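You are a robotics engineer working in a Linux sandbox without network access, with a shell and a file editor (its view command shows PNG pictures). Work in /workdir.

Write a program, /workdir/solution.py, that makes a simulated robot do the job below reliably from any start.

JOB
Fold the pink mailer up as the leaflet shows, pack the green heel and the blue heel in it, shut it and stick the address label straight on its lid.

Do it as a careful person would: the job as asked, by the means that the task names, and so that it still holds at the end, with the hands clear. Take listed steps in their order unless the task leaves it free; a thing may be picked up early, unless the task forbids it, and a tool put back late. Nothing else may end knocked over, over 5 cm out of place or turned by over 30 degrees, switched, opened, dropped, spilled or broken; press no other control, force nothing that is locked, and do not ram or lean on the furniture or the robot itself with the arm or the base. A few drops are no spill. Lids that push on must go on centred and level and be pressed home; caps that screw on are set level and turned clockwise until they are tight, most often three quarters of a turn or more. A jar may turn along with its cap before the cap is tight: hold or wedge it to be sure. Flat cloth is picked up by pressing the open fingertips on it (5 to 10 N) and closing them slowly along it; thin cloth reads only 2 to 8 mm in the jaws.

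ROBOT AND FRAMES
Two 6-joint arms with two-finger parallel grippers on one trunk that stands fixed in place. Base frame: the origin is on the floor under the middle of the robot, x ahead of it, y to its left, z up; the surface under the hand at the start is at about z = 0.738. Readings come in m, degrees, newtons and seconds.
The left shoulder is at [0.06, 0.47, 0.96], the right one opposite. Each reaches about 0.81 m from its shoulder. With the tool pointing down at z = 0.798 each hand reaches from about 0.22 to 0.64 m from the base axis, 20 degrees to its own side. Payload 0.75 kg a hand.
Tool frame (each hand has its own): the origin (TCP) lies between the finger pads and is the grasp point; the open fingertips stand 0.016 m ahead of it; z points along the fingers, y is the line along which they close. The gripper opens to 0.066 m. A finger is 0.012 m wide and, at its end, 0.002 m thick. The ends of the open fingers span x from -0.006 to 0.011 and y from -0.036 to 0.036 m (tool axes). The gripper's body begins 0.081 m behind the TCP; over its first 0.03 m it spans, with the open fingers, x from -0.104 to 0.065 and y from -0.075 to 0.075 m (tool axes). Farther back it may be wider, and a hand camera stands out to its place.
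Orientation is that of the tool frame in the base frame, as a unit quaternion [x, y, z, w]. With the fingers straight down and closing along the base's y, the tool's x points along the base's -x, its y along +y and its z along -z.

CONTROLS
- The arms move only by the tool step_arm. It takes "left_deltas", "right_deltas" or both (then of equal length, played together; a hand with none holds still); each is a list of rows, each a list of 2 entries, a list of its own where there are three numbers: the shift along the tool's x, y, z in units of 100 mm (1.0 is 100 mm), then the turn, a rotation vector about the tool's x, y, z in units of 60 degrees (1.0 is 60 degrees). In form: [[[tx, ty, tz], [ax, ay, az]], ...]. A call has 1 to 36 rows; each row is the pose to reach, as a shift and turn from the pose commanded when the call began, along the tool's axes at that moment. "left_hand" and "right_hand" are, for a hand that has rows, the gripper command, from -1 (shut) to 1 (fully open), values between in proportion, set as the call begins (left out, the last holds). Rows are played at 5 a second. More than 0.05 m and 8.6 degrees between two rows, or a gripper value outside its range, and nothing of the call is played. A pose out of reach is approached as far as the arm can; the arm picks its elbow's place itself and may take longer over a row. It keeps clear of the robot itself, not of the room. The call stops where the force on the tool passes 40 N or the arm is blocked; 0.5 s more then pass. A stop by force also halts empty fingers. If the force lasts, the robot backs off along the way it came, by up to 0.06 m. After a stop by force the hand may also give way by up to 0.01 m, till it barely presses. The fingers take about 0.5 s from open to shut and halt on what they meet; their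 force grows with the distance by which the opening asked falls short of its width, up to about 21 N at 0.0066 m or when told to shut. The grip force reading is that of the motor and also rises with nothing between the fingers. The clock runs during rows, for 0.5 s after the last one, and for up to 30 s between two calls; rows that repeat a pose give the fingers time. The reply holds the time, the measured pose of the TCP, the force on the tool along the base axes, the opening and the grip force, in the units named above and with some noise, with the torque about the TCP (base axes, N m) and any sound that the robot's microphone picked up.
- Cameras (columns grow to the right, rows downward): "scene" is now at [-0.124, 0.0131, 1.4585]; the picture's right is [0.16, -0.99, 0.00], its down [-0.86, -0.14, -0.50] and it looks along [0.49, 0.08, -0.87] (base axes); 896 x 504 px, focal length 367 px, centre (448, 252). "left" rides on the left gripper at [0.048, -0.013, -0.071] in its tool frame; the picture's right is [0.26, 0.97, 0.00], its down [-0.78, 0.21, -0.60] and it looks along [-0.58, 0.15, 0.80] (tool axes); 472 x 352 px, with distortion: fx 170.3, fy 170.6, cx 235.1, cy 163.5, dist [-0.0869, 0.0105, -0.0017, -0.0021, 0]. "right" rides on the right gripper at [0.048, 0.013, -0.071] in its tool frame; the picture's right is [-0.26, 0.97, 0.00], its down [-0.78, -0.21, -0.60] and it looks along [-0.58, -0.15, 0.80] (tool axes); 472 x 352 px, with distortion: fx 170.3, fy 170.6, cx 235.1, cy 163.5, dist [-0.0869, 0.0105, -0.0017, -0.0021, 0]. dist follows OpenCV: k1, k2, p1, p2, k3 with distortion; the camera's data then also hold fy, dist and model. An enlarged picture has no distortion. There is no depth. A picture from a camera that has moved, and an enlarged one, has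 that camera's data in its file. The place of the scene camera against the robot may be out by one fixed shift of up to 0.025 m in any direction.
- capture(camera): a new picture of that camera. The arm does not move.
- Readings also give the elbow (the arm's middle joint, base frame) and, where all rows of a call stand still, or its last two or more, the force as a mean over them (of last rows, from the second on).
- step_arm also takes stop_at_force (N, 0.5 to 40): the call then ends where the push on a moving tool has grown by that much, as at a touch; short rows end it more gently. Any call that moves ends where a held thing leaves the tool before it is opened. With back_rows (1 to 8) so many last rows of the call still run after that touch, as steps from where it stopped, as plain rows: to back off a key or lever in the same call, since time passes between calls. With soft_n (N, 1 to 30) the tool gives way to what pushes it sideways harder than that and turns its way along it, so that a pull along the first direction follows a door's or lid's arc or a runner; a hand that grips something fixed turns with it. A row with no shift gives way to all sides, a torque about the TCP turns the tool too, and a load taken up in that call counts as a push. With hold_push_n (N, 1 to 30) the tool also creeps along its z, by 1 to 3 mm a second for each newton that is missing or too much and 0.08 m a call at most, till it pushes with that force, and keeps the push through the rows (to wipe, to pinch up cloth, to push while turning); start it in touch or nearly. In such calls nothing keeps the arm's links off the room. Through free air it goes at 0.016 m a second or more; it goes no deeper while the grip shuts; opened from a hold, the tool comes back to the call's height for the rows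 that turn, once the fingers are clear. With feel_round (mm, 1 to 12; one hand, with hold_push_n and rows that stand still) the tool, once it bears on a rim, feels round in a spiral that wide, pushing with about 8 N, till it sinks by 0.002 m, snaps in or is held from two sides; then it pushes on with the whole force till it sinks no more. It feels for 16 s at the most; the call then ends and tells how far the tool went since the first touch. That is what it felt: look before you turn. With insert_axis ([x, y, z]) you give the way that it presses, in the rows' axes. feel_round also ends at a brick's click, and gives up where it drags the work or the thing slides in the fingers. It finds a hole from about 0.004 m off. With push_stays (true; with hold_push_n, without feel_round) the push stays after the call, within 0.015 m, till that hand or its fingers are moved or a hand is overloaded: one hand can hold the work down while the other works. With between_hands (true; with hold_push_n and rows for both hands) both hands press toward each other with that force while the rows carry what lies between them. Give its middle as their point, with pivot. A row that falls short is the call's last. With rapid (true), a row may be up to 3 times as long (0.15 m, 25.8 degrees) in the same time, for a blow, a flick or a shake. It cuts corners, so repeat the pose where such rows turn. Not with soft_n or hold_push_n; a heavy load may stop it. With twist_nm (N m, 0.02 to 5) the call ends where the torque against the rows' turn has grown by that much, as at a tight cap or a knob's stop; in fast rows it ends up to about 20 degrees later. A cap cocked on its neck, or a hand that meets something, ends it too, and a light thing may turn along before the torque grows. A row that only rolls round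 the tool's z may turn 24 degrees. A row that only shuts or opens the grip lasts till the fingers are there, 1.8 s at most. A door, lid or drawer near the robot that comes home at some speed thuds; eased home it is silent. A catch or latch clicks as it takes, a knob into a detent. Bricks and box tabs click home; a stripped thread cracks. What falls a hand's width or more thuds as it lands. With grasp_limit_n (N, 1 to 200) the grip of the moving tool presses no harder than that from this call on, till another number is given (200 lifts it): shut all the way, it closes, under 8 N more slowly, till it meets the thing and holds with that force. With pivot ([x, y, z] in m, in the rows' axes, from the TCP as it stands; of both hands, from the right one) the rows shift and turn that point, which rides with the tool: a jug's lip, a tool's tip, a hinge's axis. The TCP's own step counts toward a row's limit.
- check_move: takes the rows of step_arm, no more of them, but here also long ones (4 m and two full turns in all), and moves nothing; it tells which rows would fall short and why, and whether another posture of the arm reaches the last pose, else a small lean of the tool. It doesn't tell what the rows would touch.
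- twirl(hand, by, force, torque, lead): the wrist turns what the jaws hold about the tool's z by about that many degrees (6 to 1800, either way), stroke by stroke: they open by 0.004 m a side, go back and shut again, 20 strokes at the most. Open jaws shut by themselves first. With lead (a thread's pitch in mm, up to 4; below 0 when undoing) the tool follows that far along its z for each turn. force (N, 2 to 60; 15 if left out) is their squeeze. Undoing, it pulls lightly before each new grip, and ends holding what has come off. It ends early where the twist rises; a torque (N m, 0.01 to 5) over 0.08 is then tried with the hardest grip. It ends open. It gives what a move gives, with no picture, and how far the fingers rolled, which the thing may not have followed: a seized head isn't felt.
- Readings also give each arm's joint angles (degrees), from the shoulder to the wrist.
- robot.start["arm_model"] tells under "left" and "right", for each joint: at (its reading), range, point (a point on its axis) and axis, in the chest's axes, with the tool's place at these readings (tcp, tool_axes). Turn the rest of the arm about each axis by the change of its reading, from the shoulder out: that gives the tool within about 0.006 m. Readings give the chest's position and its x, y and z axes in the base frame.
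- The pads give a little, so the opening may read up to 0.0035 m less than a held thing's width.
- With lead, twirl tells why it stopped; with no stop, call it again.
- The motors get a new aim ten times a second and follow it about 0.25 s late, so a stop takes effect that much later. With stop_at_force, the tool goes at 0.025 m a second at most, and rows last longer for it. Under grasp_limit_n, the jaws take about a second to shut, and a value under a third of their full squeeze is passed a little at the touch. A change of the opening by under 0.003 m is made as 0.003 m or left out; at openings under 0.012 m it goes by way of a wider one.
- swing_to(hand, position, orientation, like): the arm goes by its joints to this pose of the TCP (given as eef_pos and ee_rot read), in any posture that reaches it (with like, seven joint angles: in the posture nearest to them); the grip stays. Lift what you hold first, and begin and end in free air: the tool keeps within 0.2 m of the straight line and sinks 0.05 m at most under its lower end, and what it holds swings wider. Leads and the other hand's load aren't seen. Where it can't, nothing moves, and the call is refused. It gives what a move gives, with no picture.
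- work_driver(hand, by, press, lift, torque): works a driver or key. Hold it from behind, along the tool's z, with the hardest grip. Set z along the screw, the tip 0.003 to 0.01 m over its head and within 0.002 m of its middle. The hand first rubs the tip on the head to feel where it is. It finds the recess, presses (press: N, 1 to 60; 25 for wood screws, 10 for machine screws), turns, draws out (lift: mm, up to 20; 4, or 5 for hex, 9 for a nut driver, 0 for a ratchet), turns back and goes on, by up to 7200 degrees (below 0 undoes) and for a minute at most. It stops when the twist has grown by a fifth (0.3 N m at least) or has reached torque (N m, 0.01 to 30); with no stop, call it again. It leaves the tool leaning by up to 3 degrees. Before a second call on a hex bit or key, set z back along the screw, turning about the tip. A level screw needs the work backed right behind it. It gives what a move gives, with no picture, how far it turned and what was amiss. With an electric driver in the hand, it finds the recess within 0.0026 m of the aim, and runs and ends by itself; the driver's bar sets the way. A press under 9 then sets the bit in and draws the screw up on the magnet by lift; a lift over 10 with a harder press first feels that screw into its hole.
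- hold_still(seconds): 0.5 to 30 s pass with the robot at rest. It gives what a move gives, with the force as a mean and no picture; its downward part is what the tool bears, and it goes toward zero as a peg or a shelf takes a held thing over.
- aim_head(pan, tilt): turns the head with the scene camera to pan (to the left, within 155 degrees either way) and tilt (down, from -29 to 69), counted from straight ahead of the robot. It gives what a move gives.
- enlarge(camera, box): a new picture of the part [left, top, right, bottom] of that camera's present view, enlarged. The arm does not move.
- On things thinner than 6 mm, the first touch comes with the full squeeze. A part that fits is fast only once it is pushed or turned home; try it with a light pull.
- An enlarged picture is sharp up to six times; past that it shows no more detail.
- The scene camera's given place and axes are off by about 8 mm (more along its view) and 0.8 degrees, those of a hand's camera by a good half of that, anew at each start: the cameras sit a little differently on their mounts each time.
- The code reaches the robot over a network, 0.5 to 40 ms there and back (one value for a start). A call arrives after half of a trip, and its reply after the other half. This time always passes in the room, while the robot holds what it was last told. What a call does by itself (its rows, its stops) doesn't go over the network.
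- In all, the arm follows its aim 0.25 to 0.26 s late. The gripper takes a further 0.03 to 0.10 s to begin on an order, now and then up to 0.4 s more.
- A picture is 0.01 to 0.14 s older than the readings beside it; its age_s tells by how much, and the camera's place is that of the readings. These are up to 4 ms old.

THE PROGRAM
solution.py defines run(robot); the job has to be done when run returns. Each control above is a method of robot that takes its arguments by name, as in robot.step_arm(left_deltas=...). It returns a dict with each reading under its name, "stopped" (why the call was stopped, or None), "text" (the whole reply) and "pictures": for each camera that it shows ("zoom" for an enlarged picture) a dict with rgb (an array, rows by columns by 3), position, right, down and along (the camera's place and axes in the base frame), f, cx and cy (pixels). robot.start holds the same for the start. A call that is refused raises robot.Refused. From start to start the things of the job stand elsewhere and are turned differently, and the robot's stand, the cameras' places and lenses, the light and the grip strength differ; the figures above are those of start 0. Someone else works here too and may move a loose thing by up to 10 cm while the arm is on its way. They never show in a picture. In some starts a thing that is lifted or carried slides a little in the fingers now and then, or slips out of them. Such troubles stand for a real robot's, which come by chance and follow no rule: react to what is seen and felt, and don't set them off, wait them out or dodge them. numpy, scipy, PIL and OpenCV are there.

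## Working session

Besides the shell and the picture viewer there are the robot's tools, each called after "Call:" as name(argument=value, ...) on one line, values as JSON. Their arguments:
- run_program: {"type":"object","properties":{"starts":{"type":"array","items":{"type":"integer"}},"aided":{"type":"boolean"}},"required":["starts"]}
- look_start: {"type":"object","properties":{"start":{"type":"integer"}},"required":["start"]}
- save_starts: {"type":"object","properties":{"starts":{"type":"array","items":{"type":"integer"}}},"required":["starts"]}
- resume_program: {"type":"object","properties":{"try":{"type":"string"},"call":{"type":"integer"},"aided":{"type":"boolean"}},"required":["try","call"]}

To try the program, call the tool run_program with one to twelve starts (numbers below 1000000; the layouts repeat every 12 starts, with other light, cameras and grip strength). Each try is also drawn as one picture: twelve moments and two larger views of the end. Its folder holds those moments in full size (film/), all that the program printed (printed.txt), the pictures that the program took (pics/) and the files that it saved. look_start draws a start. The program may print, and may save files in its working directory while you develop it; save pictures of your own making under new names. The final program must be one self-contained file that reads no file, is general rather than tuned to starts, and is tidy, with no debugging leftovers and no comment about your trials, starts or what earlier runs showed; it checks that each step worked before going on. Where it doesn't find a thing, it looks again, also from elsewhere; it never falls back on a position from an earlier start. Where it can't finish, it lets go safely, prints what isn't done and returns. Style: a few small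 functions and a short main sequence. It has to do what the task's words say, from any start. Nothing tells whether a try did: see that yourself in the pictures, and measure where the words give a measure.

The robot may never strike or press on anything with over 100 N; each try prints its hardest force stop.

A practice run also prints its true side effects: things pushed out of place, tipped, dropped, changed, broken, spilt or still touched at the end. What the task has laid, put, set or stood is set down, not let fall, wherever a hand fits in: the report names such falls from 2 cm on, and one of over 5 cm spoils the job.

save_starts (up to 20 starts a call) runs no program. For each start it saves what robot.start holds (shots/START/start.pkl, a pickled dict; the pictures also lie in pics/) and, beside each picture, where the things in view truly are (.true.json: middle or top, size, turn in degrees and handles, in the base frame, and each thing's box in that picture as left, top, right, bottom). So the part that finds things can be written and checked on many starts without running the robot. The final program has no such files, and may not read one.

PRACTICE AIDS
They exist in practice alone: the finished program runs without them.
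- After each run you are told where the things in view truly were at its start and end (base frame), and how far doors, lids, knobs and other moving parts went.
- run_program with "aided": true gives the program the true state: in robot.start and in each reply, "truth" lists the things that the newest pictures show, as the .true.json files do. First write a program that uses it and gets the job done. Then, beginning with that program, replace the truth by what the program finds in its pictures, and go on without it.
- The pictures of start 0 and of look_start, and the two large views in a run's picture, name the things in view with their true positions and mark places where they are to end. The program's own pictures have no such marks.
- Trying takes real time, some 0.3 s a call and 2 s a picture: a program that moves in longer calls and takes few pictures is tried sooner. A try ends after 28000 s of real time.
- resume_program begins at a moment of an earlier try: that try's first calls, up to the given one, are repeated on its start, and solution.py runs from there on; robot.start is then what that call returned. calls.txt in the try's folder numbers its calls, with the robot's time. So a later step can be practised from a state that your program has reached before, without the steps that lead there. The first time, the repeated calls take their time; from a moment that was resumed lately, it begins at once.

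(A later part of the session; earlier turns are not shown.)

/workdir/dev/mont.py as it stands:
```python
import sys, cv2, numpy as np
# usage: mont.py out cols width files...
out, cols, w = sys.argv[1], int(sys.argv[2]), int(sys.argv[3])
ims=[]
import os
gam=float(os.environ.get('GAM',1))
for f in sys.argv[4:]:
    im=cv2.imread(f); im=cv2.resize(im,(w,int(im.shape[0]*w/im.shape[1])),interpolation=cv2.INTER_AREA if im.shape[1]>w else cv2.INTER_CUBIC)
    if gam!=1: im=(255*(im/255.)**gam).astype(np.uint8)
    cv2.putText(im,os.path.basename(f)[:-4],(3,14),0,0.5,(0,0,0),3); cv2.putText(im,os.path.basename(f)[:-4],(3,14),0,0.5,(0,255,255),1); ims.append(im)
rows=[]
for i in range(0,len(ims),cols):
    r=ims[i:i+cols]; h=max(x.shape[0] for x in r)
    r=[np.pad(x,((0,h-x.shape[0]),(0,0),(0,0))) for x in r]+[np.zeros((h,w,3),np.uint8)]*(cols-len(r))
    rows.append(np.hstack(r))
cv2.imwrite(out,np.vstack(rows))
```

```bash
cd /workdir/dev; cat p5_moves.py
```

```text
# ---------------------------------------------------------------- moves on the mailer

OPEN = 66


def sd(a):
    return np.sin(rad(a))


def cd(a):
    return np.cos(rad(a))


def up(T, mm):
    return pose((0, 0, mm / 1000)) @ T


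def hand(frame, p, lean, close, finger=0, width=OPEN):
    """A tip pose in mm of the frame. The hand leans by (x, y) degrees; finger = +-1 puts that finger's tip at p."""
    M = turn(np.cross(Z, rad(vec(*lean[:2], 0)))) @ axes(-Z, close)
    return frame @ pose((vec(*p) - finger * width / 2 * M[:, 1]) / 1000, M)


def rest_pose(arm):
    return hand(np.eye(4), (300, -400 * arm.side, 1000), (0, 0), arm.side * X)


def aside(rig, arm, T):
    """T moved up and out to where the hand can turn clear of the mailer."""
    x, y, z = apply(inv(rig.box), T[:3, 3])
    return pose(apply(rig.box, vec(arm.side * max(arm.side * x, 0.2), min(y, 0.06), max(z, 0.15))), T[:3, :3])


def come(rig, arm, T, width=None):
    rig.go(arm, aside(rig, arm, arm.goal), rest=0)
    rig.travel(arm, aside(rig, arm, T), width and width / 1000)


def bear(rig, arms, force):
    """Adjusts the downward push of hands that stand on the card."""
    for _ in range(4):
        arms = [arm for arm in arms if abs(arm.force[2] - force) > 3]
        for arm in arms:
            arm.push[2] -= 0.7 * (force - arm.force[2])
        if arms:
            rig.play({arm: [arm.goal] for arm in arms}, rest=2)


def press(rig, arm, T, force, width=OPEN, high=100):
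    rig.travel(arm, up(T, high), grip=width / 1000)
    rig.go(arm, up(T, 6))
    rig.settle(arm)
    arm.push = vec(0, 0, -0.6 * force)
    rig.go(arm, T, step=0.002, rest=2)
    bear(rig, [arm], force)


def hold(rig, arm, x, y, lean, force=20, width=OPEN, flip=1):
    """Holds the card down with both fingertips."""
    press(rig, arm, hand(rig.box, (x, y, 3.5 + 4.8 * sd(lean)), (arm.side * lean, 0), flip * arm.side * Y), force, width)


def lift_off(rig, arm, mm=100):
    arm.push = np.zeros(3)
    rig.go(arm, arm.goal, up(arm.goal, 10), up(arm.goal, mm))


def slide(rig, target, pressing, force, carrying=()):
    """Drags the mailer to target under the pressing hands, a short way at a time."""
    start, tips = rig.box, {arm: arm.goal for arm in (*pressing, *carrying)}
    legs = steps(start, target, 0.03, 12)
    for leg in range(legs):
        boxes = [blend(start, target, (leg + (i + 1) / 4) / legs) for i in range(4)]
        paths = {arm: [pose(apply(B @ inv(start), T[:3, 3]), T[:3, :3]) for B in boxes] for arm, T in tips.items()}
        for arm in pressing:
            arm.push[:2] = 0.4 * force * unit(paths[arm][-1][:2, 3] - arm.goal[:2, 3] + 1e-9)
        rig.play(paths, rest=0)
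        rig.mark('leg', *pressing)
        bear(rig, pressing, force)
    for arm in pressing:
        arm.push[:2] = 0
    rig.box = target


def prise(rig, arm, hinge, out, length, close, angle, force):
    """Lifts a flat flap by the friction of one fingertip that the gripper presses against its edge."""
    finger, holder, way = np.sign(close @ out), rig.other(arm), rig.box[:3, :3] @ out

    def at(a, gap, z=0):
        return hand(rig.box, hinge + (length * cd(a) + gap) * out + (length * sd(a) + z) * Z, 6 * out, close, finger)
    rig.travel(arm, at(0, 4, 90), grip=OPEN / 1000)
    rig.go(arm, at(0, 4, 6))
    rig.settle(arm)
    arm.push = -3 * Z
    rig.go(arm, at(0, 4), step=0.002)
    rig.mark('landed', arm)
    arm.push, holder.push[:2] = -2 * Z - force * way, force * way[:2]
    rig.play({arm: [at(0, 1.5)], holder: [holder.goal]})
    rig.grip(arm, 0, force=force)
    rig.mark('edge', *rig.arms)
    reached = 0
    for a in range(6, angle + 12, 6):
        arm.push = -force * (way * cd(a) + Z * sd(a))
        rig.go(arm, at(a, 1.5), step=0.002, rest=0)
        rig.mark(f'arc{a}', arm)
        if arm.width < 0.003 or arm.squeeze < 0.5:
            break
        reached = deg(np.arcsin(min(rig.fingertip(arm, finger)[2] / length, 1)))
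        if reached > angle:
            break
    arm.push, holder.push[:2] = np.zeros(3), 0
    rig.play({arm: line(arm.goal, at(0, 6, length * sd(reached) + 5), 0.006), holder: [holder.goal]}, {arm: OPEN / 1000})
    return reached


def behind(hinge, out, length, a):
    """Where a fingertip stands to push a flap from behind at angle a."""
    if a < 90:
        depth = np.interp(a, (40, 90), (20, 10))
        return hinge + ((length + 1.5) * cd(a) + 1.5 * sd(a) - 0.3 * depth * cd(a)) * out + max(length * sd(a) - depth, 5) * Z
    return hinge + ((length - 10) * cd(a) + 1.5 * sd(a)) * out + ((length - 10) * sd(a) + 1.5 - 1.5 * cd(a)) * Z


def grip_tuck(rig):
    arm, hinge = rig.left, vec(50, 220, 0)
    path = [hinge + (0, 60, 40), hinge + (0, 60, 6)] + [behind(hinge, Y, 54, a) for a in range(18, 80, 10)]
    rig.go(arm, *[hand(rig.box, p, (0, 12), -Y, -1) for p in path], step=0.008)
    rig.go(arm, hand(rig.box, hinge + (0, 32 * cd(78), 32 * sd(78)), (0, 12), -Y), grip=0, step=0.011, rest=4)
    rig.mark('pinch', arm)
    if arm.width < 0.0005:
        raise Failed('the tuck is not in the fingers')


def carry_tuck(rig, stages):
    """Moves the pinched tuck through stages: the angles of the floor about its front crease, the back wall, the tuck."""
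    for floor, back, tuck in stages:
        places = folded({('front', 0): floor, ('back', 0): back, ('tuck', 0): tuck})
        p = apply(inv(places['front', 0]), apply(places['tuck', 0], vec(50, 252, 1.5)) + places['back', 0][:3, 1])
        rig.go(rig.left, hand(rig.box, p, (0, 90 - floor - back - tuck), -Y), step=0.012, rest=0)
        rig.mark(f'carry{floor},{back}', rig.left)


def press_crease(rig, arm, T, wall, seconds):
    """Presses the front (-1) or back (1) wall down until it stands at 150 degrees."""
    for force in range(24, 70, 5):
        arm.push = rig.box[:3, :3] @ vec(0, -0.3 * wall, -0.8) * force
        rig.go(arm, T, step=0.003)
        _, y, z = rig.fingertip(arm)
        if deg(np.arctan2(z - 1.5, wall * y - 54)) > 145.5 or norm(arm.force) > 32:
            break
    rig.note(rig.robot.hold_still(seconds=seconds))
    rig.mark(f'pressed{force}', arm)
    arm.push = np.zeros(3)


def behind_lid(rig, a, length=None):
    p = behind(vec(0, 54, 0), Y, length or np.interp(a, (95, 125), (166, 100)), a) + np.interp(a, (90, 120), (6, 0)) * Y
    return hand(rig.box, p, (0, np.interp(a, (80, 110), (0, 20))), -Y)


def flatten_back(rig):
    arm, at = rig.left, partial(behind_lid, rig)
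    rig.travel(arm, up(at(52), 110), grip=0)
    rig.go(arm, *map(at, (52, *range(60, 111, 10), 125)), at(130, 60), step=0.015)
    press_crease(rig, arm, at(148, 60), 1, 2)
    rig.go(arm, at(130, 60), *map(at, range(125, 69, -10)), up(at(70), 70))


def right_back(rig, arm, close):
    """Stands the back wall upright by a push on the lid's wing."""
    def at(a, x=100):
        return hand(rig.box, (arm.side * x, 64 + 135 * cd(a), 135 * sd(a)), (arm.side * 26, 0), close)
    rig.go(arm, at(52, 165), grip=0)
    rig.go(arm, *map(at, (52, 70, 94, 70)), at(70, 165), step=0.015)


def flatten_front(rig, arm, seconds=2, first=True):
    hinge = vec(arm.side * 20, -54, 0)

    def at(a, width, z=0):
        return hand(rig.box, behind(hinge, -Y, 60, a) + z * Z, (arm.side * 25, -11), -Y, 1, width)
    start = pose(rig.box[:3, 1] * -0.003) @ at(10, OPEN, 1)
    if first:
        rig.travel(arm, up(start, 70), grip=OPEN / 1000)
        rig.go(arm, up(start, 30))
        rig.settle(arm, 0.0015)
        rig.go(arm, start, *[at(a, OPEN) for a in range(20, 101, 10)], step=0.008)
        rig.mark('front up', arm)
        rig.go(arm, *[at(a, OPEN) for a in (80, 60, 40)], at(40, OPEN, 45))
        rig.go(arm, at(35, 0, 45), grip=0)
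    rig.go(arm, at(35, 0, 15), *[at(a, 0, 4 * (a < 90)) for a in range(50, 131, 10)], step=0.008)
    press_crease(rig, arm, at(148, 0), -1, seconds)
    rig.go(arm, *[at(a, 0) for a in range(130, 69, -20)], at(70, 0, 40))


# Along a back ear's swing: its angle, the hand's lean outward and backward, its twist, the fingertip's height and gap.
BACK_EAR_WAY = np.transpose([(-30, 38, 2, 21, 23, 3), (-10, 38, 5, 18, 19, 3), (10, 38, 5, 14, 17, 4), (30, 38, 3, 8, 16, 5), (60, 38, -8, -6, 19, 7),
                             (90, 38, -16, -10, 23, 7), (120, 36, -24, -12, 28, 7), (150, 33, -28, -12, 32, 6), (175, 33, -29, -12, 33, 4)])


def back_ear_pose(frame, side, e):
    out, back, twist, z, gap = (np.interp(e, BACK_EAR_WAY[0], row) for row in BACK_EAR_WAY[1:])
    p = (side * (85 + 38 * cd(max(e, -10)) + gap * sd(e)), 54 - 38 * sd(e) + gap * cd(e), z)
    return hand(frame, p, (side * out, back), rz(rad(side * twist)) @ -Y, -1, 56)


def fold_back_ear(rig, arm):
    """Swings an ear right round, so that it springs back to square."""
    def at(e):
        return back_ear_pose(rig.box, arm.side, e)
    outside = pose(rig.box[:3, 0] * arm.side * 0.025) @ up(at(-30), 45)
    rig.travel(arm, pose(rig.box[:3, 0] * arm.side * 0.03) @ up(outside, 50), grip=0.056)
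    rig.go(arm, outside, at(-30))
    for angles in ((-10, 5, 20, 35), (50, 65, 80, 95), (110, 125, 140), (155, 175)):
        rig.go(arm, *map(at, angles), step=0.006)
        rig.mark(f'ear{angles[-1]}', arm)
    rig.go(arm, *map(at, range(160, 69, -15)), pose(rig.box[:3, 0] * arm.side * 0.06) @ up(at(70), 90))


def fold_front_ear(rig, arm):
    """Pushes an ear round with the front finger, then squeezes it against the front wall with the rear one."""
    def at(x, y, z, finger=0, width=0, lean=28, twist=-10):
        return hand(rig.box, (arm.side * x, y, z), (arm.side * lean, -3), rz(rad(arm.side * twist)) @ -Y, finger, width)
    rig.go(arm, at(118, -84, 85, 1, 44), grip=0.044)
    rig.go(arm, at(118, -84, 16, 1, 44))
    rig.go(arm, *[at(x, y, 17, 1, 44) for x, y in ((124, -54), (117, -32), (104, -22), (91, -32))], step=0.006)
    rig.mark('ear a', arm)
    rig.grip(arm, 0, 2)
    rig.go(arm, at(93, -32, 24, twist=12), step=0.008)
    rig.grip(arm, 0.046, 2)
    rig.mark('opened', arm)
    rig.go(arm, at(91, -22, 28, -1, 46, 22, 10), at(55, -22, 33, -1, 46, 16, 0), step=0.008)
    rig.mark('ear b', arm)
    rig.go(arm, at(52, -52, 33, lean=16, twist=0), grip=0, step=0.004, rest=3)
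    rig.mark('ear c', arm)


def let_go(rig, arm):
    rig.go(arm, pose(rig.box[:3, 1] * 0.01) @ arm.goal, grip=0.06)
    rig.go(arm, up(arm.goal, 60), step=0.015)


def carry_tray(rig, arm, *places):
    """Moves the pinched tray through places."""
    arm.push = np.zeros(3)
    rig.go(arm, *[B @ inv(rig.box) @ arm.goal for B in places], step=0.012)
    rig.box = places[-1]


def set_down(rig, arm, place):
    carry_tray(rig, arm, up(place, 8))
    arm.push = -14 * Z
    rig.go(arm, up(arm.goal, -8), step=0.003, rest=2)
    rig.box = place


def start_side(rig, arm, place):
    """Lifts the tray, slips a finger under its side flap and bends that up."""
    out, hinge, holder = arm.side * X, vec(arm.side * 88.3, -15, 0), rig.other(arm)

    def at(p):
        return hand(place, p, 20 * out, rz(rad(-15 * arm.side)) @ X, arm.side)
    carry_tray(rig, holder, up(rig.box, 15), up(place, 35) @ pose(M=ry(rad(-6 * arm.side))))
    rig.shot('lifted', holder)
    rig.travel(arm, at(hinge + 140 * out + 130 * Z), grip=OPEN / 1000)
    rig.go(arm, at(hinge + 140 * out + 25 * Z), at(hinge + 118 * out + 25 * Z), step=0.015)
    rig.mark('under', arm)
    set_down(rig, holder, place)
    rig.mark('down', *rig.arms)
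    rig.go(arm, *[at(behind(hinge, out, 126, a)) for a in range(20, 101, 10)], step=0.012)
    rig.mark('side up', *rig.arms)
    rig.go(arm, *[at(behind(hinge, out, 126, a) + z * Z) for a, z in ((70, 0), (50, 0), (50, 50))])


def fold_side(rig, arm):
    out, hinge = arm.side * X, vec(arm.side * 88.3, -15, 0)

    def raising(a, z=0):
        return hand(rig.box, behind(hinge, out, 126, a) + z * Z, 26 * out, rz(rad(-25 * arm.side * cd(a))) @ X)

    def rolling(x, z, lean, width=OPEN):
        return hand(rig.box, (arm.side * x, -15, z), lean * out, X, -arm.side, width)
    rig.go(arm, raising(22, 90), grip=0)
    rig.go(arm, raising(22, 28), *[raising(a, -5) for a in range(50, 91, 10)], step=0.012)
    rig.mark('side up', arm)
    rig.go(arm, rolling(92, 102, 26), grip=OPEN / 1000, step=0.01)
    arm.push = -4 * Z
    for way in ([(76, 98, 26), (67, 85, 26)], [(65, 70, 24), (66, 56, 20)], [(60, 42, 16), (56, 28, 12)], [(60, 13, -5)]):
        rig.go(arm, *[rolling(*p) for p in way], step=0.006)
        rig.mark('roll', arm)
    arm.push = np.zeros(3)
    rig.go(arm, rolling(80, 15, -5, 10), grip=0, rest=4)
    rig.mark('squeezed', arm)
    x = arm.side * rig.fingertip(arm)[0] - 5
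    clicks = rig.clicks
    for _ in range(4):
        arm.push = -8 * Z
        rig.go(arm, rolling(x, 14, -11, 10), grip=0, rest=3)
        rig.mark('rocked', arm)
        if rig.clicks > clicks:
            break
        rig.grip(arm, 0, force=5)
        rig.go(arm, rolling(x, 14, 5, 10))
        rig.grip(arm, 0)
    arm.push = np.zeros(3)
    rig.go(arm, rolling(x, 14, 0, 10))


def seat_side(rig, arm):
    x = rig.fingertip(arm)[0]

    def at(inward, y, z, twist):
        return hand(rig.box, (x - arm.side * inward, y, z), (0, 0), rz(rad(-arm.side * twist)) @ X)
    rig.go(arm, at(0, -15, 74, 0), grip=0.03, step=0.015)
    rig.go(arm, at(2, -30, 71, 40), grip=0, rest=2)
    rig.settle(arm)
    arm.push = -24 * Z
    rig.go(arm, at(2, -30, 64, 40), step=0.003, rest=3)
    rig.mark('seat', arm)
    lift_off(rig, arm, 20)


def move_heel(rig, heel, place):
    arm = rig.left

    def on(T, k):
        return hand(T @ pose(M=rz(k * np.pi / 2)), (0, 0, 9), (0, -7), X)
    grasp = min((on(heel, k) for k in (1, -1)), key=lambda T: abs(arm.posture(T)[5] + 1))
    drop = on(place, 0)
    come(rig, arm, grasp, OPEN)
    rig.go(arm, up(grasp, 25))
    rig.settle(arm, 0.0015)
    rig.go(arm, grasp, step=0.008)
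    rig.grip(arm, 0)
    rig.mark('heel', arm)
    over = pose(-0.008 * place[:3, 1]) @ up(drop, 80)
    outside = pose(aside(rig, arm, over)[:3, 3] - 0.06 * Z, rz(rad(25)) @ over[:3, :3])
    rig.go(arm, up(grasp, 40))
    rig.travel(arm, outside)
    rig.go(arm, over, up(drop, 40), up(drop, 10))
    rig.go(arm, drop, step=0.004)
    rig.mark('placed', arm)
    rig.grip(arm, 0.054)
    rig.go(arm, up(drop, 40), over, outside)


def on_panel(rig, name, angles):
    """The frame in which a panel keeps the coordinates it has in the flat blank."""
    T = folded(angles)[name]
    return rig.box @ pose(T[:3, 3] / 1000, T[:3, :3])


def tuck_wings(rig):
    def at(arm, lid, wing, back=0, lean=14):
        frame = on_panel(rig, ('wing', arm.side), {('back', 0): 88, ('lid', 0): lid, ('wing', arm.side): wing})
        M = ry(rad(0.02 * arm.side * wing)) @ axes(vec(-arm.side * sd(20), -cd(20), sd(lean) * sd(wing)), arm.side * Z)
        return frame @ pose((vec(arm.side * 112, 181, 1.5) - back * M[:, 2]) / 1000, M)

    def both(*stages, grip=None, rest=1):
        rig.play({arm: [at(arm, *stage) for stage in stages] for arm in rig.arms}, grip and dict.fromkeys(rig.arms, grip), rest)
    for arm in rig.arms:
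        come(rig, arm, at(arm, 0, 0, 50), 40)
        rig.go(arm, at(arm, 0, 0, 50))
    both(*[(0, 0, back) for back in (35, 20, 10, 0)])
    both((0, 0), grip=1e-9, rest=3)
    rig.mark('wings', *rig.arms)
    both(*[(0, wing) for wing in range(5, 51, 5)], rest=0)
    for arm in rig.arms:
        arm.push = -4 * arm.side * rig.box[:3, 0]
    both(*[(0, wing) for wing in range(53, 99, 5)])
    rig.shot('bent', *rig.arms)
    for lids in ((3, 6, 9, 12, 15, 18), (22, 26, 30, 34, 38)):
        both(*[(lid, 98) for lid in lids])
        rig.mark('lid', *rig.arms)
    left, right = rig.arms
    left.push, right.push = -3 * Z, np.zeros(3)
    rig.play({left: [at(left, 38, 92, 0, 4)], right: [at(right, 38, 95, back) for back in (0, 0, 10, 25, 45, 65)]}, {right: 0.024})
    rig.mark('right free', left)
    over = on_lid(rig, 15, 80)
    rig.go(right, aside(rig, right, right.goal), aside(rig, right, over), over, grip=0)
    rig.go(right, on_lid(rig, 25), on_lid(rig, 38), step=0.006)
    rig.mark('on lid', *rig.arms)
    left.push = np.zeros(3)
    rig.play({left: [at(left, 38, 95, back, 4) for back in (0, 0, 10, 25, 45, 65)]}, {left: 0.024})
    rig.mark('left free', right)


def on_lid(rig, lid, along=55):
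    return hand(rig.box, (15, 56 - along * sd(lid) + 6 * cd(lid), 64.5 + along * cd(lid)), (25, 0), -X)


def shut_lid(rig):
    left, right = rig.arms

    def at(lid, tuck, z=0):
        p = apply(folded({('back', 0): 89, ('lid', 0): lid, ('tuck', 0): tuck})['tuck', 0], vec(-15, np.interp(tuck, (30, 100), (264, 255)), -4))
        return hand(rig.box, p + z * Z, (-25, np.interp(lid + tuck, (90, 170), (0, -22))), -X)
    rig.go(right, on_lid(rig, 44), step=0.004)
    over = at(40, 5, 25)
    rig.go(left, aside(rig, left, left.goal), aside(rig, left, over), over, grip=0)
    for tucks in (range(15, 76, 6), range(80, 115, 5)):
        rig.play({left: [at(44, tuck) for tuck in tucks]})
        rig.mark('tuck', *rig.arms)
    for lids in (range(46, 57, 3), range(58, 69, 2)):
        rig.play({left: [at(lid, 112) for lid in lids], right: [on_lid(rig, lid + 3) for lid in lids]})
        rig.mark('tuck', *rig.arms)
    rig.shot('tucked')
    rig.go(left, pose(rig.box[:3, :3] @ vec(-0.02, -0.03, 0.02)) @ left.goal, aside(rig, left, left.goal))
    rig.mark('free', right)
    right.push = -6 * Z
    rig.go(right, on_lid(rig, 80), on_lid(rig, 91), step=0.003, rest=2)
    rig.mark('shut', right)
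    lift_off(rig, right, 30)
    rig.mark('up', right)
    right.push = -8 * Z
    rig.go(right, on_lid(rig, 70, 95), on_lid(rig, 91, 95), step=0.006, rest=3)
    rig.mark('shut', right)
    lift_off(rig, right)
```

```bash
cd /workdir/dev; cat p3_see.py d_dev.py x_common.py build.py e21.py e20.py e1.py dry.py show.sh clash.py
```

```text
# ---------------------------------------------------------------- pictures

class View:
    """An undistorted picture with its camera's pose."""

    def __init__(self, picture):
        self.rgb = np.asarray(picture['rgb'], np.float32)
        self.f, self.centre = picture['f'], vec(picture['cx'], picture['cy'])
        U, _, V = np.linalg.svd(np.column_stack([picture['right'], picture['down'], picture['along']]))
        self.camera = pose(picture['position'], U @ V)

    def pixels(self, points):
        """Where points given in the camera's frame fall."""
        return points[..., :2] / np.maximum(points[..., 2:], 1e-3) * self.f + self.centre


HALF_OUTLINE = [
    [(13, -114), (85, -114), (85, -112.5), (109, -110.5), (134, -96.3), (134, -60.5), (130, -56.7)],
    [(132, -55.3), (149.2, -55.3), (149.2, -51.5), (214, -48), (214, -39)], [(214, -18), (214, 18)],
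    [(214, 39), (214, 48), (149.2, 51.5), (149.2, 55.3), (132, 55.3)],
    [(130, 56.7), (134, 60.5), (134, 96.3), (109, 110.5), (85, 112.5)],
    [(87, 119), (95, 123), (105, 131), (115, 142.5), (128.3, 162), (128.3, 194.5), (77, 213), (77, 220), (72.2, 220),
     (72.2, 252), (70.5, 260.4), (65.8, 267.6), (58.6, 272.3), (50.2, 274), (0, 274)],
    [(79.3, 17), (79.3, 39), (83.7, 39), (83.7, 17)], [(79.3, -39), (79.3, -17), (83.7, -17), (83.7, -39)]]


def outline():
    """Points along the flat blank's cut edges, and their outward normals."""
    points, normals = [], []
    for chain in HALF_OUTLINE:
        for a, b in zip(np.array(chain), np.array(chain[1:])):
            n, t = int(norm(b - a) / 3), unit(b - a)
            for k in range(n if n > 1 else 0):
                x, y = a + (b - a) * (k + 0.5) / n
                points += [(x, y, 3), (-x, y, 3)]
                normals += [(t[1], -t[0], 0), (-t[1], -t[0], 0)]
    return np.array(points) / 1000, np.array(normals)


def fit_flat(view, T, reaches=(40, 25, 14, 8, 5, 3, 3)):
    """Refines the flat blank's pose T in the camera's frame; also gives the share of edge points that fit."""
    P, N = outline()
    smooth = cv2.GaussianBlur(view.rgb, (0, 0), 1.5)
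    light = cv2.GaussianBlur(view.rgb @ np.float32([0.4, 0, 0.6]), (0, 0), 1)
    pink = np.float32((smooth @ vec(1, -2, 1) / (smooth.sum(2) + 30) > 0.05) & (smooth[..., 2] > 90))
    dark = np.float32(smooth.max(2) < 45)
    for reach in reaches:
        C = apply(T, P)
        u = view.pixels(C)
        t = view.pixels(apply(T, P + 1e-4 * np.cross([0, 0, 1], N))) - u
        n = t[:, ::-1] * (1, -1) / (norm(t, axis=1, keepdims=True) + 1e-12)
        n *= np.sign((n * (view.pixels(apply(T, P + 1e-4 * N)) - u)).sum(1))[:, None]
        s = np.arange(-reach - 4, reach + 4.01, 0.5)
        S = u[:, None] + s[None, :, None] * n[:, None]
        v, pk, dk = (map_coordinates(im, [S[..., 1], S[..., 0]], order=1, mode='nearest') for im in (light, pink, dark))
        G = (v[:, 7:-9] - v[:, 9:-7]) * (pk[:, :-16] > 0.5) * (dk[:, 16:] < 0.5)
        k = np.clip((G * (1 - 0.5 * abs(s[8:-8]) / reach)).argmax(1), 1, G.shape[1] - 2)
        a, b, c = (G[np.arange(len(k)), k + j] for j in (-1, 0, 1))
        found = u + n * (s[8:-8][k] + 0.5 * np.clip(0.5 * (a - c) / np.minimum(a - 2 * b + c, -1e-6), -1, 1))[:, None]
        ok = (C[:, 2] > 0.03) & (u > 5).all(1) & (u < vec(*light.shape[::-1]) - 5).all(1) & (b > 6)
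        if ok.sum() < 60:
            return T, 0

        def off(x):
            return ((view.pixels(apply(T @ small(x), P[ok])) - found[ok]) * n[ok]).sum(1)
        fit = least_squares(off, np.zeros(6), loss='cauchy', f_scale=max(0.5, reach / 5), x_scale=[1e-3] * 3 + [1e-2] * 3)
        T = T @ small(fit.x)
    good = (abs(off(np.zeros(6))) < 1).sum()
    return T, good / max(ok.sum(), 200)


def flat_pose(x, y, yaw, z):
    return pose((x, y, z), rz(yaw))


ERROR_SPREAD = np.r_[rad([0.5, 0.5, 0.6, 2, 1.2, 2.5]), [0.005] * 3, rad([0.3] * 3), [0.005] * 3, rad([0.5] * 3)]


def calibrate(rig, sights, box):
    """Fits both arms' errors and the blank's place to sights: (arm, joints, camera mount, blank in camera)."""
    def unpack(x):
        return {arm: x[4 + 18 * i:22 + 18 * i] * ERROR_SPREAD for i, arm in enumerate(rig.arms)}

    def off(x):
        errors, B, out = unpack(x), flat_pose(*x[:4]), [x[4:] * 0.4]
        for arm, q, mount, seen in sights:
            E = inv(arm.tool(q, errors[arm]) @ small(errors[arm][12:]) @ mount) @ B @ inv(seen)
            out += [E[:3, 3] * 1000, rotvec(E[:3, :3]) * 250]
        return np.concatenate(out)
    start = np.r_[box[:2, 3], np.arctan2(box[1, 0], box[0, 0]), box[2, 3], np.zeros(36)]
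    fit = least_squares(off, start, loss='soft_l1', x_scale=np.r_[[0.005] * 4, np.ones(36)])
    for arm, error in unpack(fit.x).items():
        arm.error = error
    return flat_pose(*fit.x[:4]), np.std(fit.fun[36:])


# ---------------------------------------------------------------- DEV
import pickle, base64, zlib, time
np.set_printoptions(precision=1, suppress=True, linewidth=200)
_print = print


def print(*a):
    with open('log.txt', 'a') as f:
        _print(*a, file=f)


def ints(v): return '(' + ','.join(str(int(round(x))) for x in v) + ')'


NAMES = ['front wall', 'back wall', 'lid', 'tuck flap'] + [s + ' ' + n for s in ('left', 'right') for n in ('front ear', 'back ear', 'outer wall', 'wall top', 'inner wall', 'lid wing')]
SHORT = ['F', 'B', 'L', 'T'] + [s + n for s in 'lr' for n in ('fe', 'be', 'o', 't', 'i', 'w')]


PIV = {'': (0, 0), ' front wall': (0, -54), ' back wall': (0, 54), ' right outer wall': (88.3, 0), ' left outer wall': (-88.3, 0)}
CEN = {' front wall': (0, -84), ' lid': (0, 167.6), ' right outer wall': (118.75, 0), ' left outer wall': (-118.75, 0), ' right inner wall': (185, 0), ' left inner wall': (-185, 0), ' back wall': (0, 84.65)}


def true_box(reply):
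    tr = {t['name']: t for t in reply.get('truth') or []}
    if 'pink mailer' not in tr: return None
    m = tr['pink mailer']
    pairs = [(v, tr['pink mailer' + k].get('pivot', m['centre'])[:2]) for k, v in PIV.items() if 'pink mailer' + k in tr]
    pairs += [(v, tr['pink mailer' + k]['centre'][:2]) for k, v in CEN.items() if 'pink mailer' + k in tr and abs(tr['pink mailer' + k]['centre'][2] - m['centre'][2]) < .0015 and abs(tr['pink mailer' + k]['now']) < 2]
    A, B = np.array(pairs, float).transpose(1, 0, 2)
    x = least_squares(lambda x: np.r_[(A @ rz(x[2])[:2, :2].T + x[:2] - B * 1000).ravel(), deg(x[2]) - m['yaw']], vec(*m['centre'][:2], rad(m['yaw']) / 1000) * 1000).x
    return flat_pose(x[0] / 1000, x[1] / 1000, x[2], m['centre'][2] - 0.0015)


class DevRig(Rig):
    calls = 0
    log = []
    verbose = False

    def trace(self, plans, reply):
        self.log.append(({a.name: (a.q.copy(), a.aim.copy(), a.way.copy(), a.command.copy(), a.offset.copy(), a.force.copy()) for a in plans}))
        for l in reply['text'].split('\n'):
            if not l.startswith(('left_', 'right_', 'chest', 'head', 'clock', 'right joints', 'left joints')):
                print('   !', l[:150])

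    def say(self, tag, *arms, truth=True):
        s = tag
        B = inv(self.box)
        for a in arms:
            s += f' | {a.name[0]} {ints(apply(B, a.tip()[:3, 3]) * 1000)} m{ints(B[:3, :3] @ self.miss(a) * 1000)} F{ints(B[:3, :3] @ a.force)} w{a.width * 1000:.1f} g{getattr(a, "squeeze", 0)}'
        if truth:
            tr = {t['name'].replace('pink mailer ', ''): t for t in self.reply.get('truth') or []}
            s += ' | ' + ' '.join(f"{k}{tr[n]['now']:.0f}" for n, k in zip(NAMES, SHORT) if n in tr and abs(tr[n]["now"]) > 1.6 and (k in "LT" or abs(tr[n]["now"] - 90) > 2.6))
            if 'pink mailer' in tr:
                m = tr['pink mailer']
                E = B @ true_box(self.reply)
                s += f" | off {E[0, 3] * 1000:.1f} {E[1, 3] * 1000:.1f} {deg(np.arctan2(E[1, 0], E[0, 0])):.1f}" + (f" t{m['tilt']}" if m['tilt'] else '')
        print(s)

    quiet = ()
    seen_q = []

    def run(self, routes, grips=None, rest=1):
        for a, r in routes.items(): DevRig.seen_q += [(a.name[0], *deg(q)) for q in r]
        super().run(routes, grips, rest)

    def joints_report(self, tag):
        for n in 'lr':
            Q = np.array([q[1:] for q in DevRig.seen_q if q[0] == n])
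            if len(Q): print('#', tag, n, 'q3>%.0f |q4|<%.0f q5 %.0f..%.0f q6 %.0f..%.0f q2<%.0f' % (Q[:, 2].min(), abs(Q[:, 3]).max(), Q[:, 4].min(), Q[:, 4].max(), Q[:, 5].min(), Q[:, 5].max(), Q[:, 1].max()))
        DevRig.seen_q = []

    def mark(self, tag, *arms):
        if not tag.startswith(self.quiet): self.say(tag, *arms)

    def locate(self, tag='look', at=(0, 40, 40), w=130):
        if type(self.robot._r).__name__ == 'Fake': return self.joints_report(tag)
        self.shot(tag, at=at, w=w); retrue(self)

    def shot(self, tag, *arms, at=(0, 40, 40), w=110, cam='scene'):
        if cam == 'scene':
            u = self.scene.pixels(apply(inv(self.scene.camera) @ self.box, vec(*at) / 1000))
            v = self.picture('scene', (u[0] - w, u[1] - w * 9 / 16, u[0] + w, u[1] + w * 9 / 16))
        else:
            v = self.picture(cam)
        DevRig.n = getattr(DevRig, 'n', 0) + 1
        cv2.imwrite(f's{DevRig.n:02d}_{tag.replace(" ", "_")}.jpg', v.rgb[..., ::-1].astype(np.uint8))
        self.say(tag, *arms)
        return v

    def save(self, name):
        state = {k: v for k, v in self.__dict__.items() if k not in ('robot', 'reply')}
        if 'scene' in state:
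            self.scene.rgb = None
        pickle.dump(zlib.compress(pickle.dumps({k: ({'_obj': type(v).__name__, **v.__dict__} if hasattr(v, '__dict__') else v) for k, v in state.items() if k != 'arms'})), open(f'state_{name}.pkl', 'wb'))
        _print('STATE', name, 'after call', self.robot.count)

    def load(self):
        for k, v in pickle.loads(zlib.decompress(base64.b64decode(STATE))).items():
            if isinstance(v, dict) and '_obj' in v:
                o = globals()[v['_obj']].__new__(globals()[v['_obj']])
                o.__dict__.update({a: b for a, b in v.items() if a != '_obj'})
                v = o
            setattr(self, k, v)
        self.arms = (self.left, self.right)
        for a in self.arms:
            a.servo = getattr(a, 'servo', SERVO.copy())
            a.offset = getattr(a, 'offset', np.zeros(3)); a.push = getattr(a, 'push', np.zeros(3))
            a.goal = getattr(a, 'goal', a.tip(a.aim))
        if type(self.robot._r).__name__ == 'Fake':
            self.robot._r.attach(self)


class Counted:
    def __init__(self, robot, count=0):
        self._r, self.count, self.start, self.Refused = robot, count, robot.start, robot.Refused

    def __getattr__(self, k):
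        f = getattr(self._r, k)

        def call(**kw):
            self.count += 1
            return f(**kw)
        return call


def at(rig, p, point, close, finger=0, width=0.0):
    """Tip pose in box mm; finger = +-1 puts that finger's tip at p."""
    M = axes(vec(*point), vec(*close))
    return rig.box @ pose(vec(*p) / 1000 - finger * width / 2 * M[:, 1], M)




def guarded(body):
    def run(robot):
        rig = DevRig(Counted(robot, COUNT))
        if STATE: rig.load()
        try:
            body(rig, *rig.arms)
        except (Failed, robot.Refused) as e:
            print('FAILED', e)
            if type(robot).__name__ == 'Fake': raise
            rig.shot('failed', *rig.arms)
        pickle.dump(rig.log, open('log.pkl', 'wb'))
    return run

def Bv(rig, *v): return rig.box[:3, :3] @ vec(*v)
def tipof(rig, A, finger=0): return apply(inv(rig.box) @ A.tip(), vec(0, finger * A.width / 2, 0)) * 1000
def retrue(rig):
    b = true_box(rig.reply)
    if b is None: print('# no truth'); return
    b[2, 3] = rig.box[2, 3]; rig.box = b
def home(arm):
    return pose((0.30, -0.40 * arm.side, 1.0), axes(vec(0, 0, -1), vec(0, 1, 0)))

def lookflat(rig, A):
    v = rig.picture(A.name)
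    cam = A.tool(A.q, A.error) @ small(A.error[12:]) @ inv(fk(A.side, A.q)) @ v.camera
    b = true_box(rig.reply)
    seen, share = fit_flat(v, inv(cam) @ (rig.box if b is None else b))
    T = cam @ seen
    rig.box = flat_pose(*T[:2, 3], np.arctan2(T[1, 0], T[0, 0]), rig.box[2, 3])
    print('look', round(share, 2), T[:3, 3] * 1000, round(deg(np.arctan2(T[1, 0], T[0, 0])), 1))

KEYS = [('front', 0), ('back', 0), ('lid', 0), ('tuck', 0)] + [(k, s) for s in (-1, 1) for k in ('front ear', 'back ear', 'outer', 'top', 'inner', 'wing')]
def true_angles(rig):
    tr = {t['name'].replace('pink mailer ', ''): t for t in rig.reply.get('truth') or []}
    rig.ang = {**getattr(rig, 'ang', {}), **{k: tr[n]['now'] for n, k in zip(NAMES, KEYS) if n in tr}}
    return rig.ang
def onpanel(rig, A, finger, name):
    b = true_box(rig.reply)
    if b is None: b = rig.box
    b[2, 3] = rig.box[2, 3]
    return apply(inv(folded(true_angles(rig))[name]), apply(inv(b) @ A.tip(), vec(0, finger * A.width / 2, 0)) * 1000)
"""build.py exp.py [run_dir state_name]: concatenates the parts into ../solution.py"""
import sys, glob, base64, pickle, re, os
os.chdir(os.path.dirname(os.path.abspath(__file__)))
src=''.join(open(f).read() for f in sorted(glob.glob('p[0-9]*_*.py'),key=lambda f:f.split('_')[0].ljust(4,'0')))+open('d_dev.py').read()+open('x_common.py').read()
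if len(sys.argv)>2:
    run=sys.argv[2]
    n=re.findall(rf'STATE {sys.argv[3]} after call (\d+)',open(f'../runs/{run}/printed.txt').read())[-1]
    src+=f"\nSTATE={base64.b64encode(pickle.load(open(f'../runs/{run}/state_{sys.argv[3]}.pkl','rb')))!r}\nCOUNT={n}\n"
    print('resume',run,'call',n)
else: src+="\nSTATE=None\nCOUNT=0\n"
open('lib.py','w').write(src)
open('../solution.py','w').write(src+open(sys.argv[1]).read())

@guarded
def run(rig, L, R):
    rig.quiet = ('wings',)
    tuck_wings(rig); rig.locate('wings'); rig.save('q')
    shut_lid(rig); rig.go(R, aside(rig, R, R.goal)); rig.locate('shut'); rig.save('s')
    lab = flat_pose(.428, -.192, rad(-121), .8195)
    rig.travel(R, hand(lab, (0, -110, 60), (0, -50), -X), grip=.066); rig.shot('label', cam='right')
    rig.go(R, hand(lab, (0, -90, 15), (0, -70), -X)); rig.shot('label', cam='right')
    print([t for t in rig.reply['truth'] if 'label' in t['name']])

@guarded
def run(rig, L, R):
    def at(z, lean, ly=0, y=-15): return hand(rig.box, (-89, y, z), (-lean, ly), X)
    def say(t):
        a = true_angles(rig); print(t, ints(rig.fingertip(L)), ints(rig.box[:3, :3].T @ L.force), L.width * 1000, L.squeeze, [a[k, -1] for k in ('outer', 'top', 'inner')])
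    say('0')
    for lean in (-5, -10, -15):
        L.push = -8 * Z; rig.go(L, at(14, lean), rest=2); say(f'lean{lean}')
    rig.go(L, at(14, -4), rest=2); say('back')
    for f in (20, 28, 34):
        L.push = -f * Z; rig.go(L, at(13, -4), rest=2); say(f'push{f}')
    L.push = -5 * Z; rig.go(L, at(12, -4), rest=2)
    rig.grip(L, 0, force=6); say('g6')
    rig.go(L, at(22, 0), step=.003, rest=2); say('up')
    for f, z in ((6, 16), (4, 12), (3, 9), (2, 7)):
        rig.grip(L, 0, force=f); rig.go(L, at(z, 0), step=.002, rest=2); say(f'down g{f}')

def home(arm):
    return pose((0.30, -0.40 * arm.side, 1.0), axes(vec(0, 0, -1), vec(0, 1, 0)))


def run(robot):
    rig = DevRig(Counted(robot))
    rng = np.random.default_rng(1)
    box = true_box(robot.start)
    for arm in rig.arms:
        rig.swing(arm, arm.joints(home(arm), arm.q))
    rig.robot.aim_head(pan=3, tilt=55)
    rig.scene = View(rig.robot.capture(camera='scene')['pictures']['scene'])
    sights = []
    for arm in rig.arms:
        n = 0
        while n < 9:
            tilt, az = rad(rng.uniform(0, 55)), rng.uniform(-np.pi, np.pi)
            z = vec(np.sin(tilt) * np.cos(az), np.sin(tilt) * np.sin(az), -np.cos(tilt))
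            M = axes(z, vec(0, 1, 0)) @ rz(rng.uniform(-2.5, 2.5))
            p = apply(box, vec(0, .05, 0)) + vec(*rng.uniform(-.06, .06, 2), 0) - M @ vec(-.3, 0, .95) * rng.uniform(.11, .2)
            T = pose(p, M)
            if p[2] < 0.84 or not .27 < p[0] < .46 or not .27 < (p - .13 * z)[0] < .5: continue
            if any(slack(q := arm.joints(P)) < 6 or q[4] < .3 or abs(q[3]) > 1.6 for P in line(arm.tip(arm.aim), T)): continue
            rig.go(arm, T, rest=2); n += 1
            v = rig.picture(arm.name)
            mount = inv(fk(arm.side, arm.q)) @ v.camera
            seen, share = fit_flat(v, inv(v.camera) @ box)
            if share > .8: sights.append((arm, arm.q, mount, seen))
            print(arm.name, round(share, 2), rig.miss(arm) * 1000, deg(arm.q - arm.aim).round(2).tolist(), arm.way, weight(arm.side, arm.q))
        rig.go(arm, home(arm))
    t = time.time()
    rig.box, rms = calibrate(rig, sights, box)
    print(time.time() - t, rms, (rig.box - box)[:3, 3] * 1000)
    for arm in rig.arms: print(deg(arm.error[:6]), arm.error[6:9] * 1000, arm.error[12:15] * 1000)
    rig.save('cal')
    pickle.dump(rig.log, open('log.pkl', 'wb'))
"""Runs solution.py on a kinematic stand-in, to catch reach and coding errors."""
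import sys, os, pickle, numpy as np, importlib.util
os.makedirs('/tmp/dry',exist_ok=True); os.chdir('/tmp/dry'); os.system('rm -f /tmp/dry/*')
spec=importlib.util.spec_from_file_location('sol','/workdir/solution.py'); S=importlib.util.module_from_spec(spec); sys.modules['sol']=S; spec.loader.exec_module(S)
class Fake:
    Refused=ValueError
    start=pickle.load(open('/workdir/shots/3/start.pkl','rb'))
    rows=0
    def attach(self,rig): self.rig=rig
    def reply(self):
        r={'stopped':None,'text':''}
        for a in self.rig.arms:
            T=S.fk(a.side,a.aim); n=a.name
            r.update({n+'_eef_pos':T[:3,3],n+'_ee_rot':S.Rotation.from_matrix(T[:3,:3]).as_quat(),n+'_joint angles':np.insert(S.deg(a.aim),2,0),n+'_width':a.width,n+'_ft_force':[0,0,0],n+'_mean force':[0,0,0],n+'_grip_force':0})
        return r
    def step_arm(self,**k):
        for a in self.rig.arms:
            if a.name+'_hand' in k: a.width=max((k[a.name+'_hand']+1)*.033,.002)
        self.rows+=3+max(len(v) for n,v in k.items() if 'deltas' in n); return self.reply()
    def __getattr__(self,k): return lambda **kw: self.reply()
    def enlarge(self,**k): return {'pictures':{'zoom':self.start['pictures']['scene']},'text':''}
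f=Fake(); S.run(f); print('dry ok, s',f.rows/5); os.system("grep -h 'CLASH\\|^#' log.txt 2>/dev/null | head -%s"%(sys.argv[1] if len(sys.argv)>1 else 20))
#!/bin/bash
# show.sh [cols] [width] [glob]: log and montage of the newest run
cd /workdir; d=runs/$(ls -t runs | head -1); echo $d; cut -c1-230 $d/log.txt 2>/dev/null; grep -A12 Traceback $d/printed.txt | tail -4
rm -f pics/m.png; ls $d/s[0-9]*.jpg >/dev/null 2>&1 && python3 dev/mont.py pics/m.png ${1:-4} ${2:-420} $(ls $d/${3:-s[0-9]*}.jpg)
"""Offline clearance of the gripper from the mailer's panels (mm)."""
from lib import *
from builtins import print
def boxpts(lo,hi,s=5):
    return np.stack(np.meshgrid(*[np.linspace(a,b,int((b-a)/s)+2) for a,b in zip(lo,hi)]),-1).reshape(-1,3)
def gripper(side,w):
    parts={}
    for f in (1,-1):
        P=[]
        for d in np.r_[0:62:2.,65:98:4]:
            h=4.8+min(d,60)*.364; a=w/2+d*.087; b=w/2+2+min(d,60)*.445
            P.append(boxpts((-h,a,-d),(h,b,-d),3))
        P.append(boxpts((-37,w/2+6,-97),(30,w/2+26,-78)))
        parts[f'f{f:+d}']=np.vstack(P)*(1,f,1)
    r=boxpts((-27,-75,-125),(20,75,-97)); r[:,0]=-3.5+(r[:,0]+3.5)*np.interp(abs(r[:,1]),(30,75),(1.42,.92))
    parts['rail']=r; parts['body']=boxpts((-34,-30,-230),(27,30,-125),8)
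    parts['cam']=boxpts((39,side*14.5-11,-106),(62,side*14.5+11,-83))
    parts['block']=np.vstack([boxpts((-108,-22,-140),(-62,22,-105)),boxpts((-62,-10,-150),(-30,10,-125))])
    return parts
def gaps(T,side,w,angles,below=6):
    """T: tip pose in the mailer's frame (m)."""
    out=[]; places=folded(angles)
    for pn,P in gripper(side,w).items():
        P=P@T[:3,:3].T+T[:3,3]*1000
        if P[:,2].min()<below+3: out.append(f'{pn}/floor {P[:,2].min()-3:.0f}')
        for name,(_,_,_,C) in PANELS.items():
            if apply(places[name],C)[:,2].max()<2: continue
            Q=apply(inv(places[name]),P); C=cv2.convexHull(C[:,:2].astype(np.float32))[:,0].astype(float)
            E=np.roll(C,-1,0)-C; N=E[:,::-1]*(1,-1)/norm(E,axis=1,keepdims=True); N*=np.sign(((C-C.mean(0))*N).sum(1))[:,None]
            inpl=((Q[:,None,:2]-C)*N).sum(2).max(1); d=np.hypot(np.maximum(inpl,0),np.maximum(abs(Q[:,2]-1.5)-1.5,0)); k=d.argmin(); g=d[k]
            h=Q[inpl<0,2]-1.5
            if g<2.5 and len(h) and h.max()>-1.5 and h.min()<1.5:
                g=-min(h.max()+1.5,1.5-h.min(),-inpl[abs(Q[:,2]-1.5)<4].min())
                k=np.flatnonzero(inpl<0)[h.argmax() if h.max()<-h.min() else h.argmin()]
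            if g<below: out.append(f"{pn}/{name[0].replace(' ','')}{'l r'[name[1]+1].strip()} {g:.0f}@z{P[k,2]:.0f}")
    return '; '.join(out)
```

```bash
cd /workdir; cat runs/056_start3/printed.txt | head -60; ls runs/056_start3 runs/056_start3/pics
```

```text
STATE q after call 396
STATE s after call 410
runs/056_start3:
calls.txt
film
film.png
log.pkl
log.txt
pics
printed.txt
s01_bent.jpg
s02_wings.jpg
s03_tucked.jpg
s04_shut.jpg
s05_label.jpg
s06_label.jpg
solution.py
state_q.pkl
state_s.pkl

runs/056_start3/pics:
439_zoom.json
439_zoom.png
451_zoom.json
451_zoom.png
458_zoom.json
458_zoom.png
466_zoom.json
466_zoom.png
473_zoom.json
473_zoom.png
475_zoom.json
475_zoom.png
477_zoom.json
477_zoom.png
```

```bash
cd /workdir; cut -c1-220 runs/056_start3/log.txt; python3 dev/mont.py pics/m.png 2 700 runs/056_start3/s01_bent.jpg runs/056_start3/s02_wings.jpg runs/056_start3/s05_label.jpg runs/056_start3/s06_label.jpg
```

```text
bent | l (-72,26,131) m(0,2,2) F(-9,-6,2) w4.6 g32.5 | r (74,31,134) m(2,7,4) F(13,-2,2) w4.4 g31.9 | L-2 T17 lw94 rw95 | off -0.6 -5.7 -0.3 t4
lid | l (-73,7,120) m(-1,2,3) F(-5,0,8) w4.4 g32.6 | r (72,7,124) m(0,3,7) F(0,1,5) w4.6 g31.7 | L12 T17 lw97 rw94 | off -3.0 -3.0 -1.2
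lid | l (-74,-7,98) m(-2,4,3) F(-3,1,8) w4.1 g31.7 | r (72,-7,104) m(-1,4,8) F(6,-2,8) w4.6 g31.7 | L35 lw96 rw95 | off -2.0 -0.7 -0.8 t2
right free | l (-74,-11,96) m(2,0,1) F(-3,-1,6) w1.8 g31.9 | L33 T17 lw94 rw86 | off 1.8 -7.7 -7.5
on lid | l (-74,-11,96) m(2,0,1) F(-3,-1,5) w1.8 g32.3 | r (16,27,104) m(1,1,-4) F(-11,8,-1) w0.0 g24.9 | L33 T17 lw93 rw86 | off 1.9 -7.4 -6.9
left free | r (16,28,105) m(1,1,-3) F(-12,7,-1) w0.0 g24.7 | L18 T16 lw64 rw53 | off 7.1 -20.6 -8.1
wings | L18 T16 lw63 rw53 | off 7.1 -20.6 -8.1
tuck | l (-15,-52,127) m(0,1,1) F(2,3,0) w0.0 g25.0 | r (15,25,104) m(0,3,0) F(-9,5,-1) w0.0 g25.3 | L18 T20 lw54 rw53 | off 17.1 -24.7 -12.9
tuck | l (-15,-37,109) m(0,0,-1) F(1,1,3) w0.0 g25.0 | r (15,25,104) m(0,3,0) F(-9,4,-1) w0.0 g25.3 | L18 T20 lw54 rw53 | off 17.1 -24.7 -12.9
tuck | l (-16,-43,91) m(-1,1,-1) F(0,1,2) w0.0 g25.2 | r (16,17,96) m(1,5,3) F(-9,4,1) w0.0 g25.0 | L20 T20 lw53 rw53 | off 14.6 -32.5 -11.1
tuck | l (-16,-47,68) m(-1,1,-1) F(-1,1,2) w0.0 g24.5 | r (15,12,86) m(0,6,4) F(-2,3,5) w0.0 g24.9 | L22 T22 lw52 rw53 | off 12.5 -40.8 -11.5
tucked | L22 T22 lw52 rw53 | off 12.5 -40.8 -11.5
free | r (14,9,85) m(-1,3,2) F(-1,2,4) w0.0 g25.3 | L22 T22 lw52 rw53 | off 12.3 -43.7 -11.5
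shut | r (17,2,57) m(2,1,-7) F(-1,1,2) w0.0 g24.8 | L22 lt93 li86 lw51 rw50 | off 9.5 -64.6 -15.9
up | r (13,3,94) m(-2,2,0) F(-4,2,-2) w0.0 g25.1 | L16 T17 lt93 li86 lw51 rw50 | off 9.2 -65.7 -16.0
shut | r (13,-25,77) m(-2,14,14) F(-2,8,16) w0.0 g25.0 | L25 T32 lt95 li85 lw51 rw46 | off -2.6 -77.4 -7.3
shut | T17 lt95 li84 lw51 rw45 | off -7.7 -84.2 -2.7
label | L16 T17 lt95 li84 lw51 | off -0.0 0.0 -0.0
label | L16 T17 lt95 li84 lw51 | off -0.0 0.0 -0.0
[{'name': 'address label', 'centre': [0.428, -0.192, 0.819], 'size': [0.085, 0.07, 0.0], 'yaw': -121.0, 'tilt': 0, 'foot_top_z': [0.819, 0.82]}, {'name': 'label feeder', 'centre': [0.469, -0.217, 0.781], 'size': [0.12, 0
```

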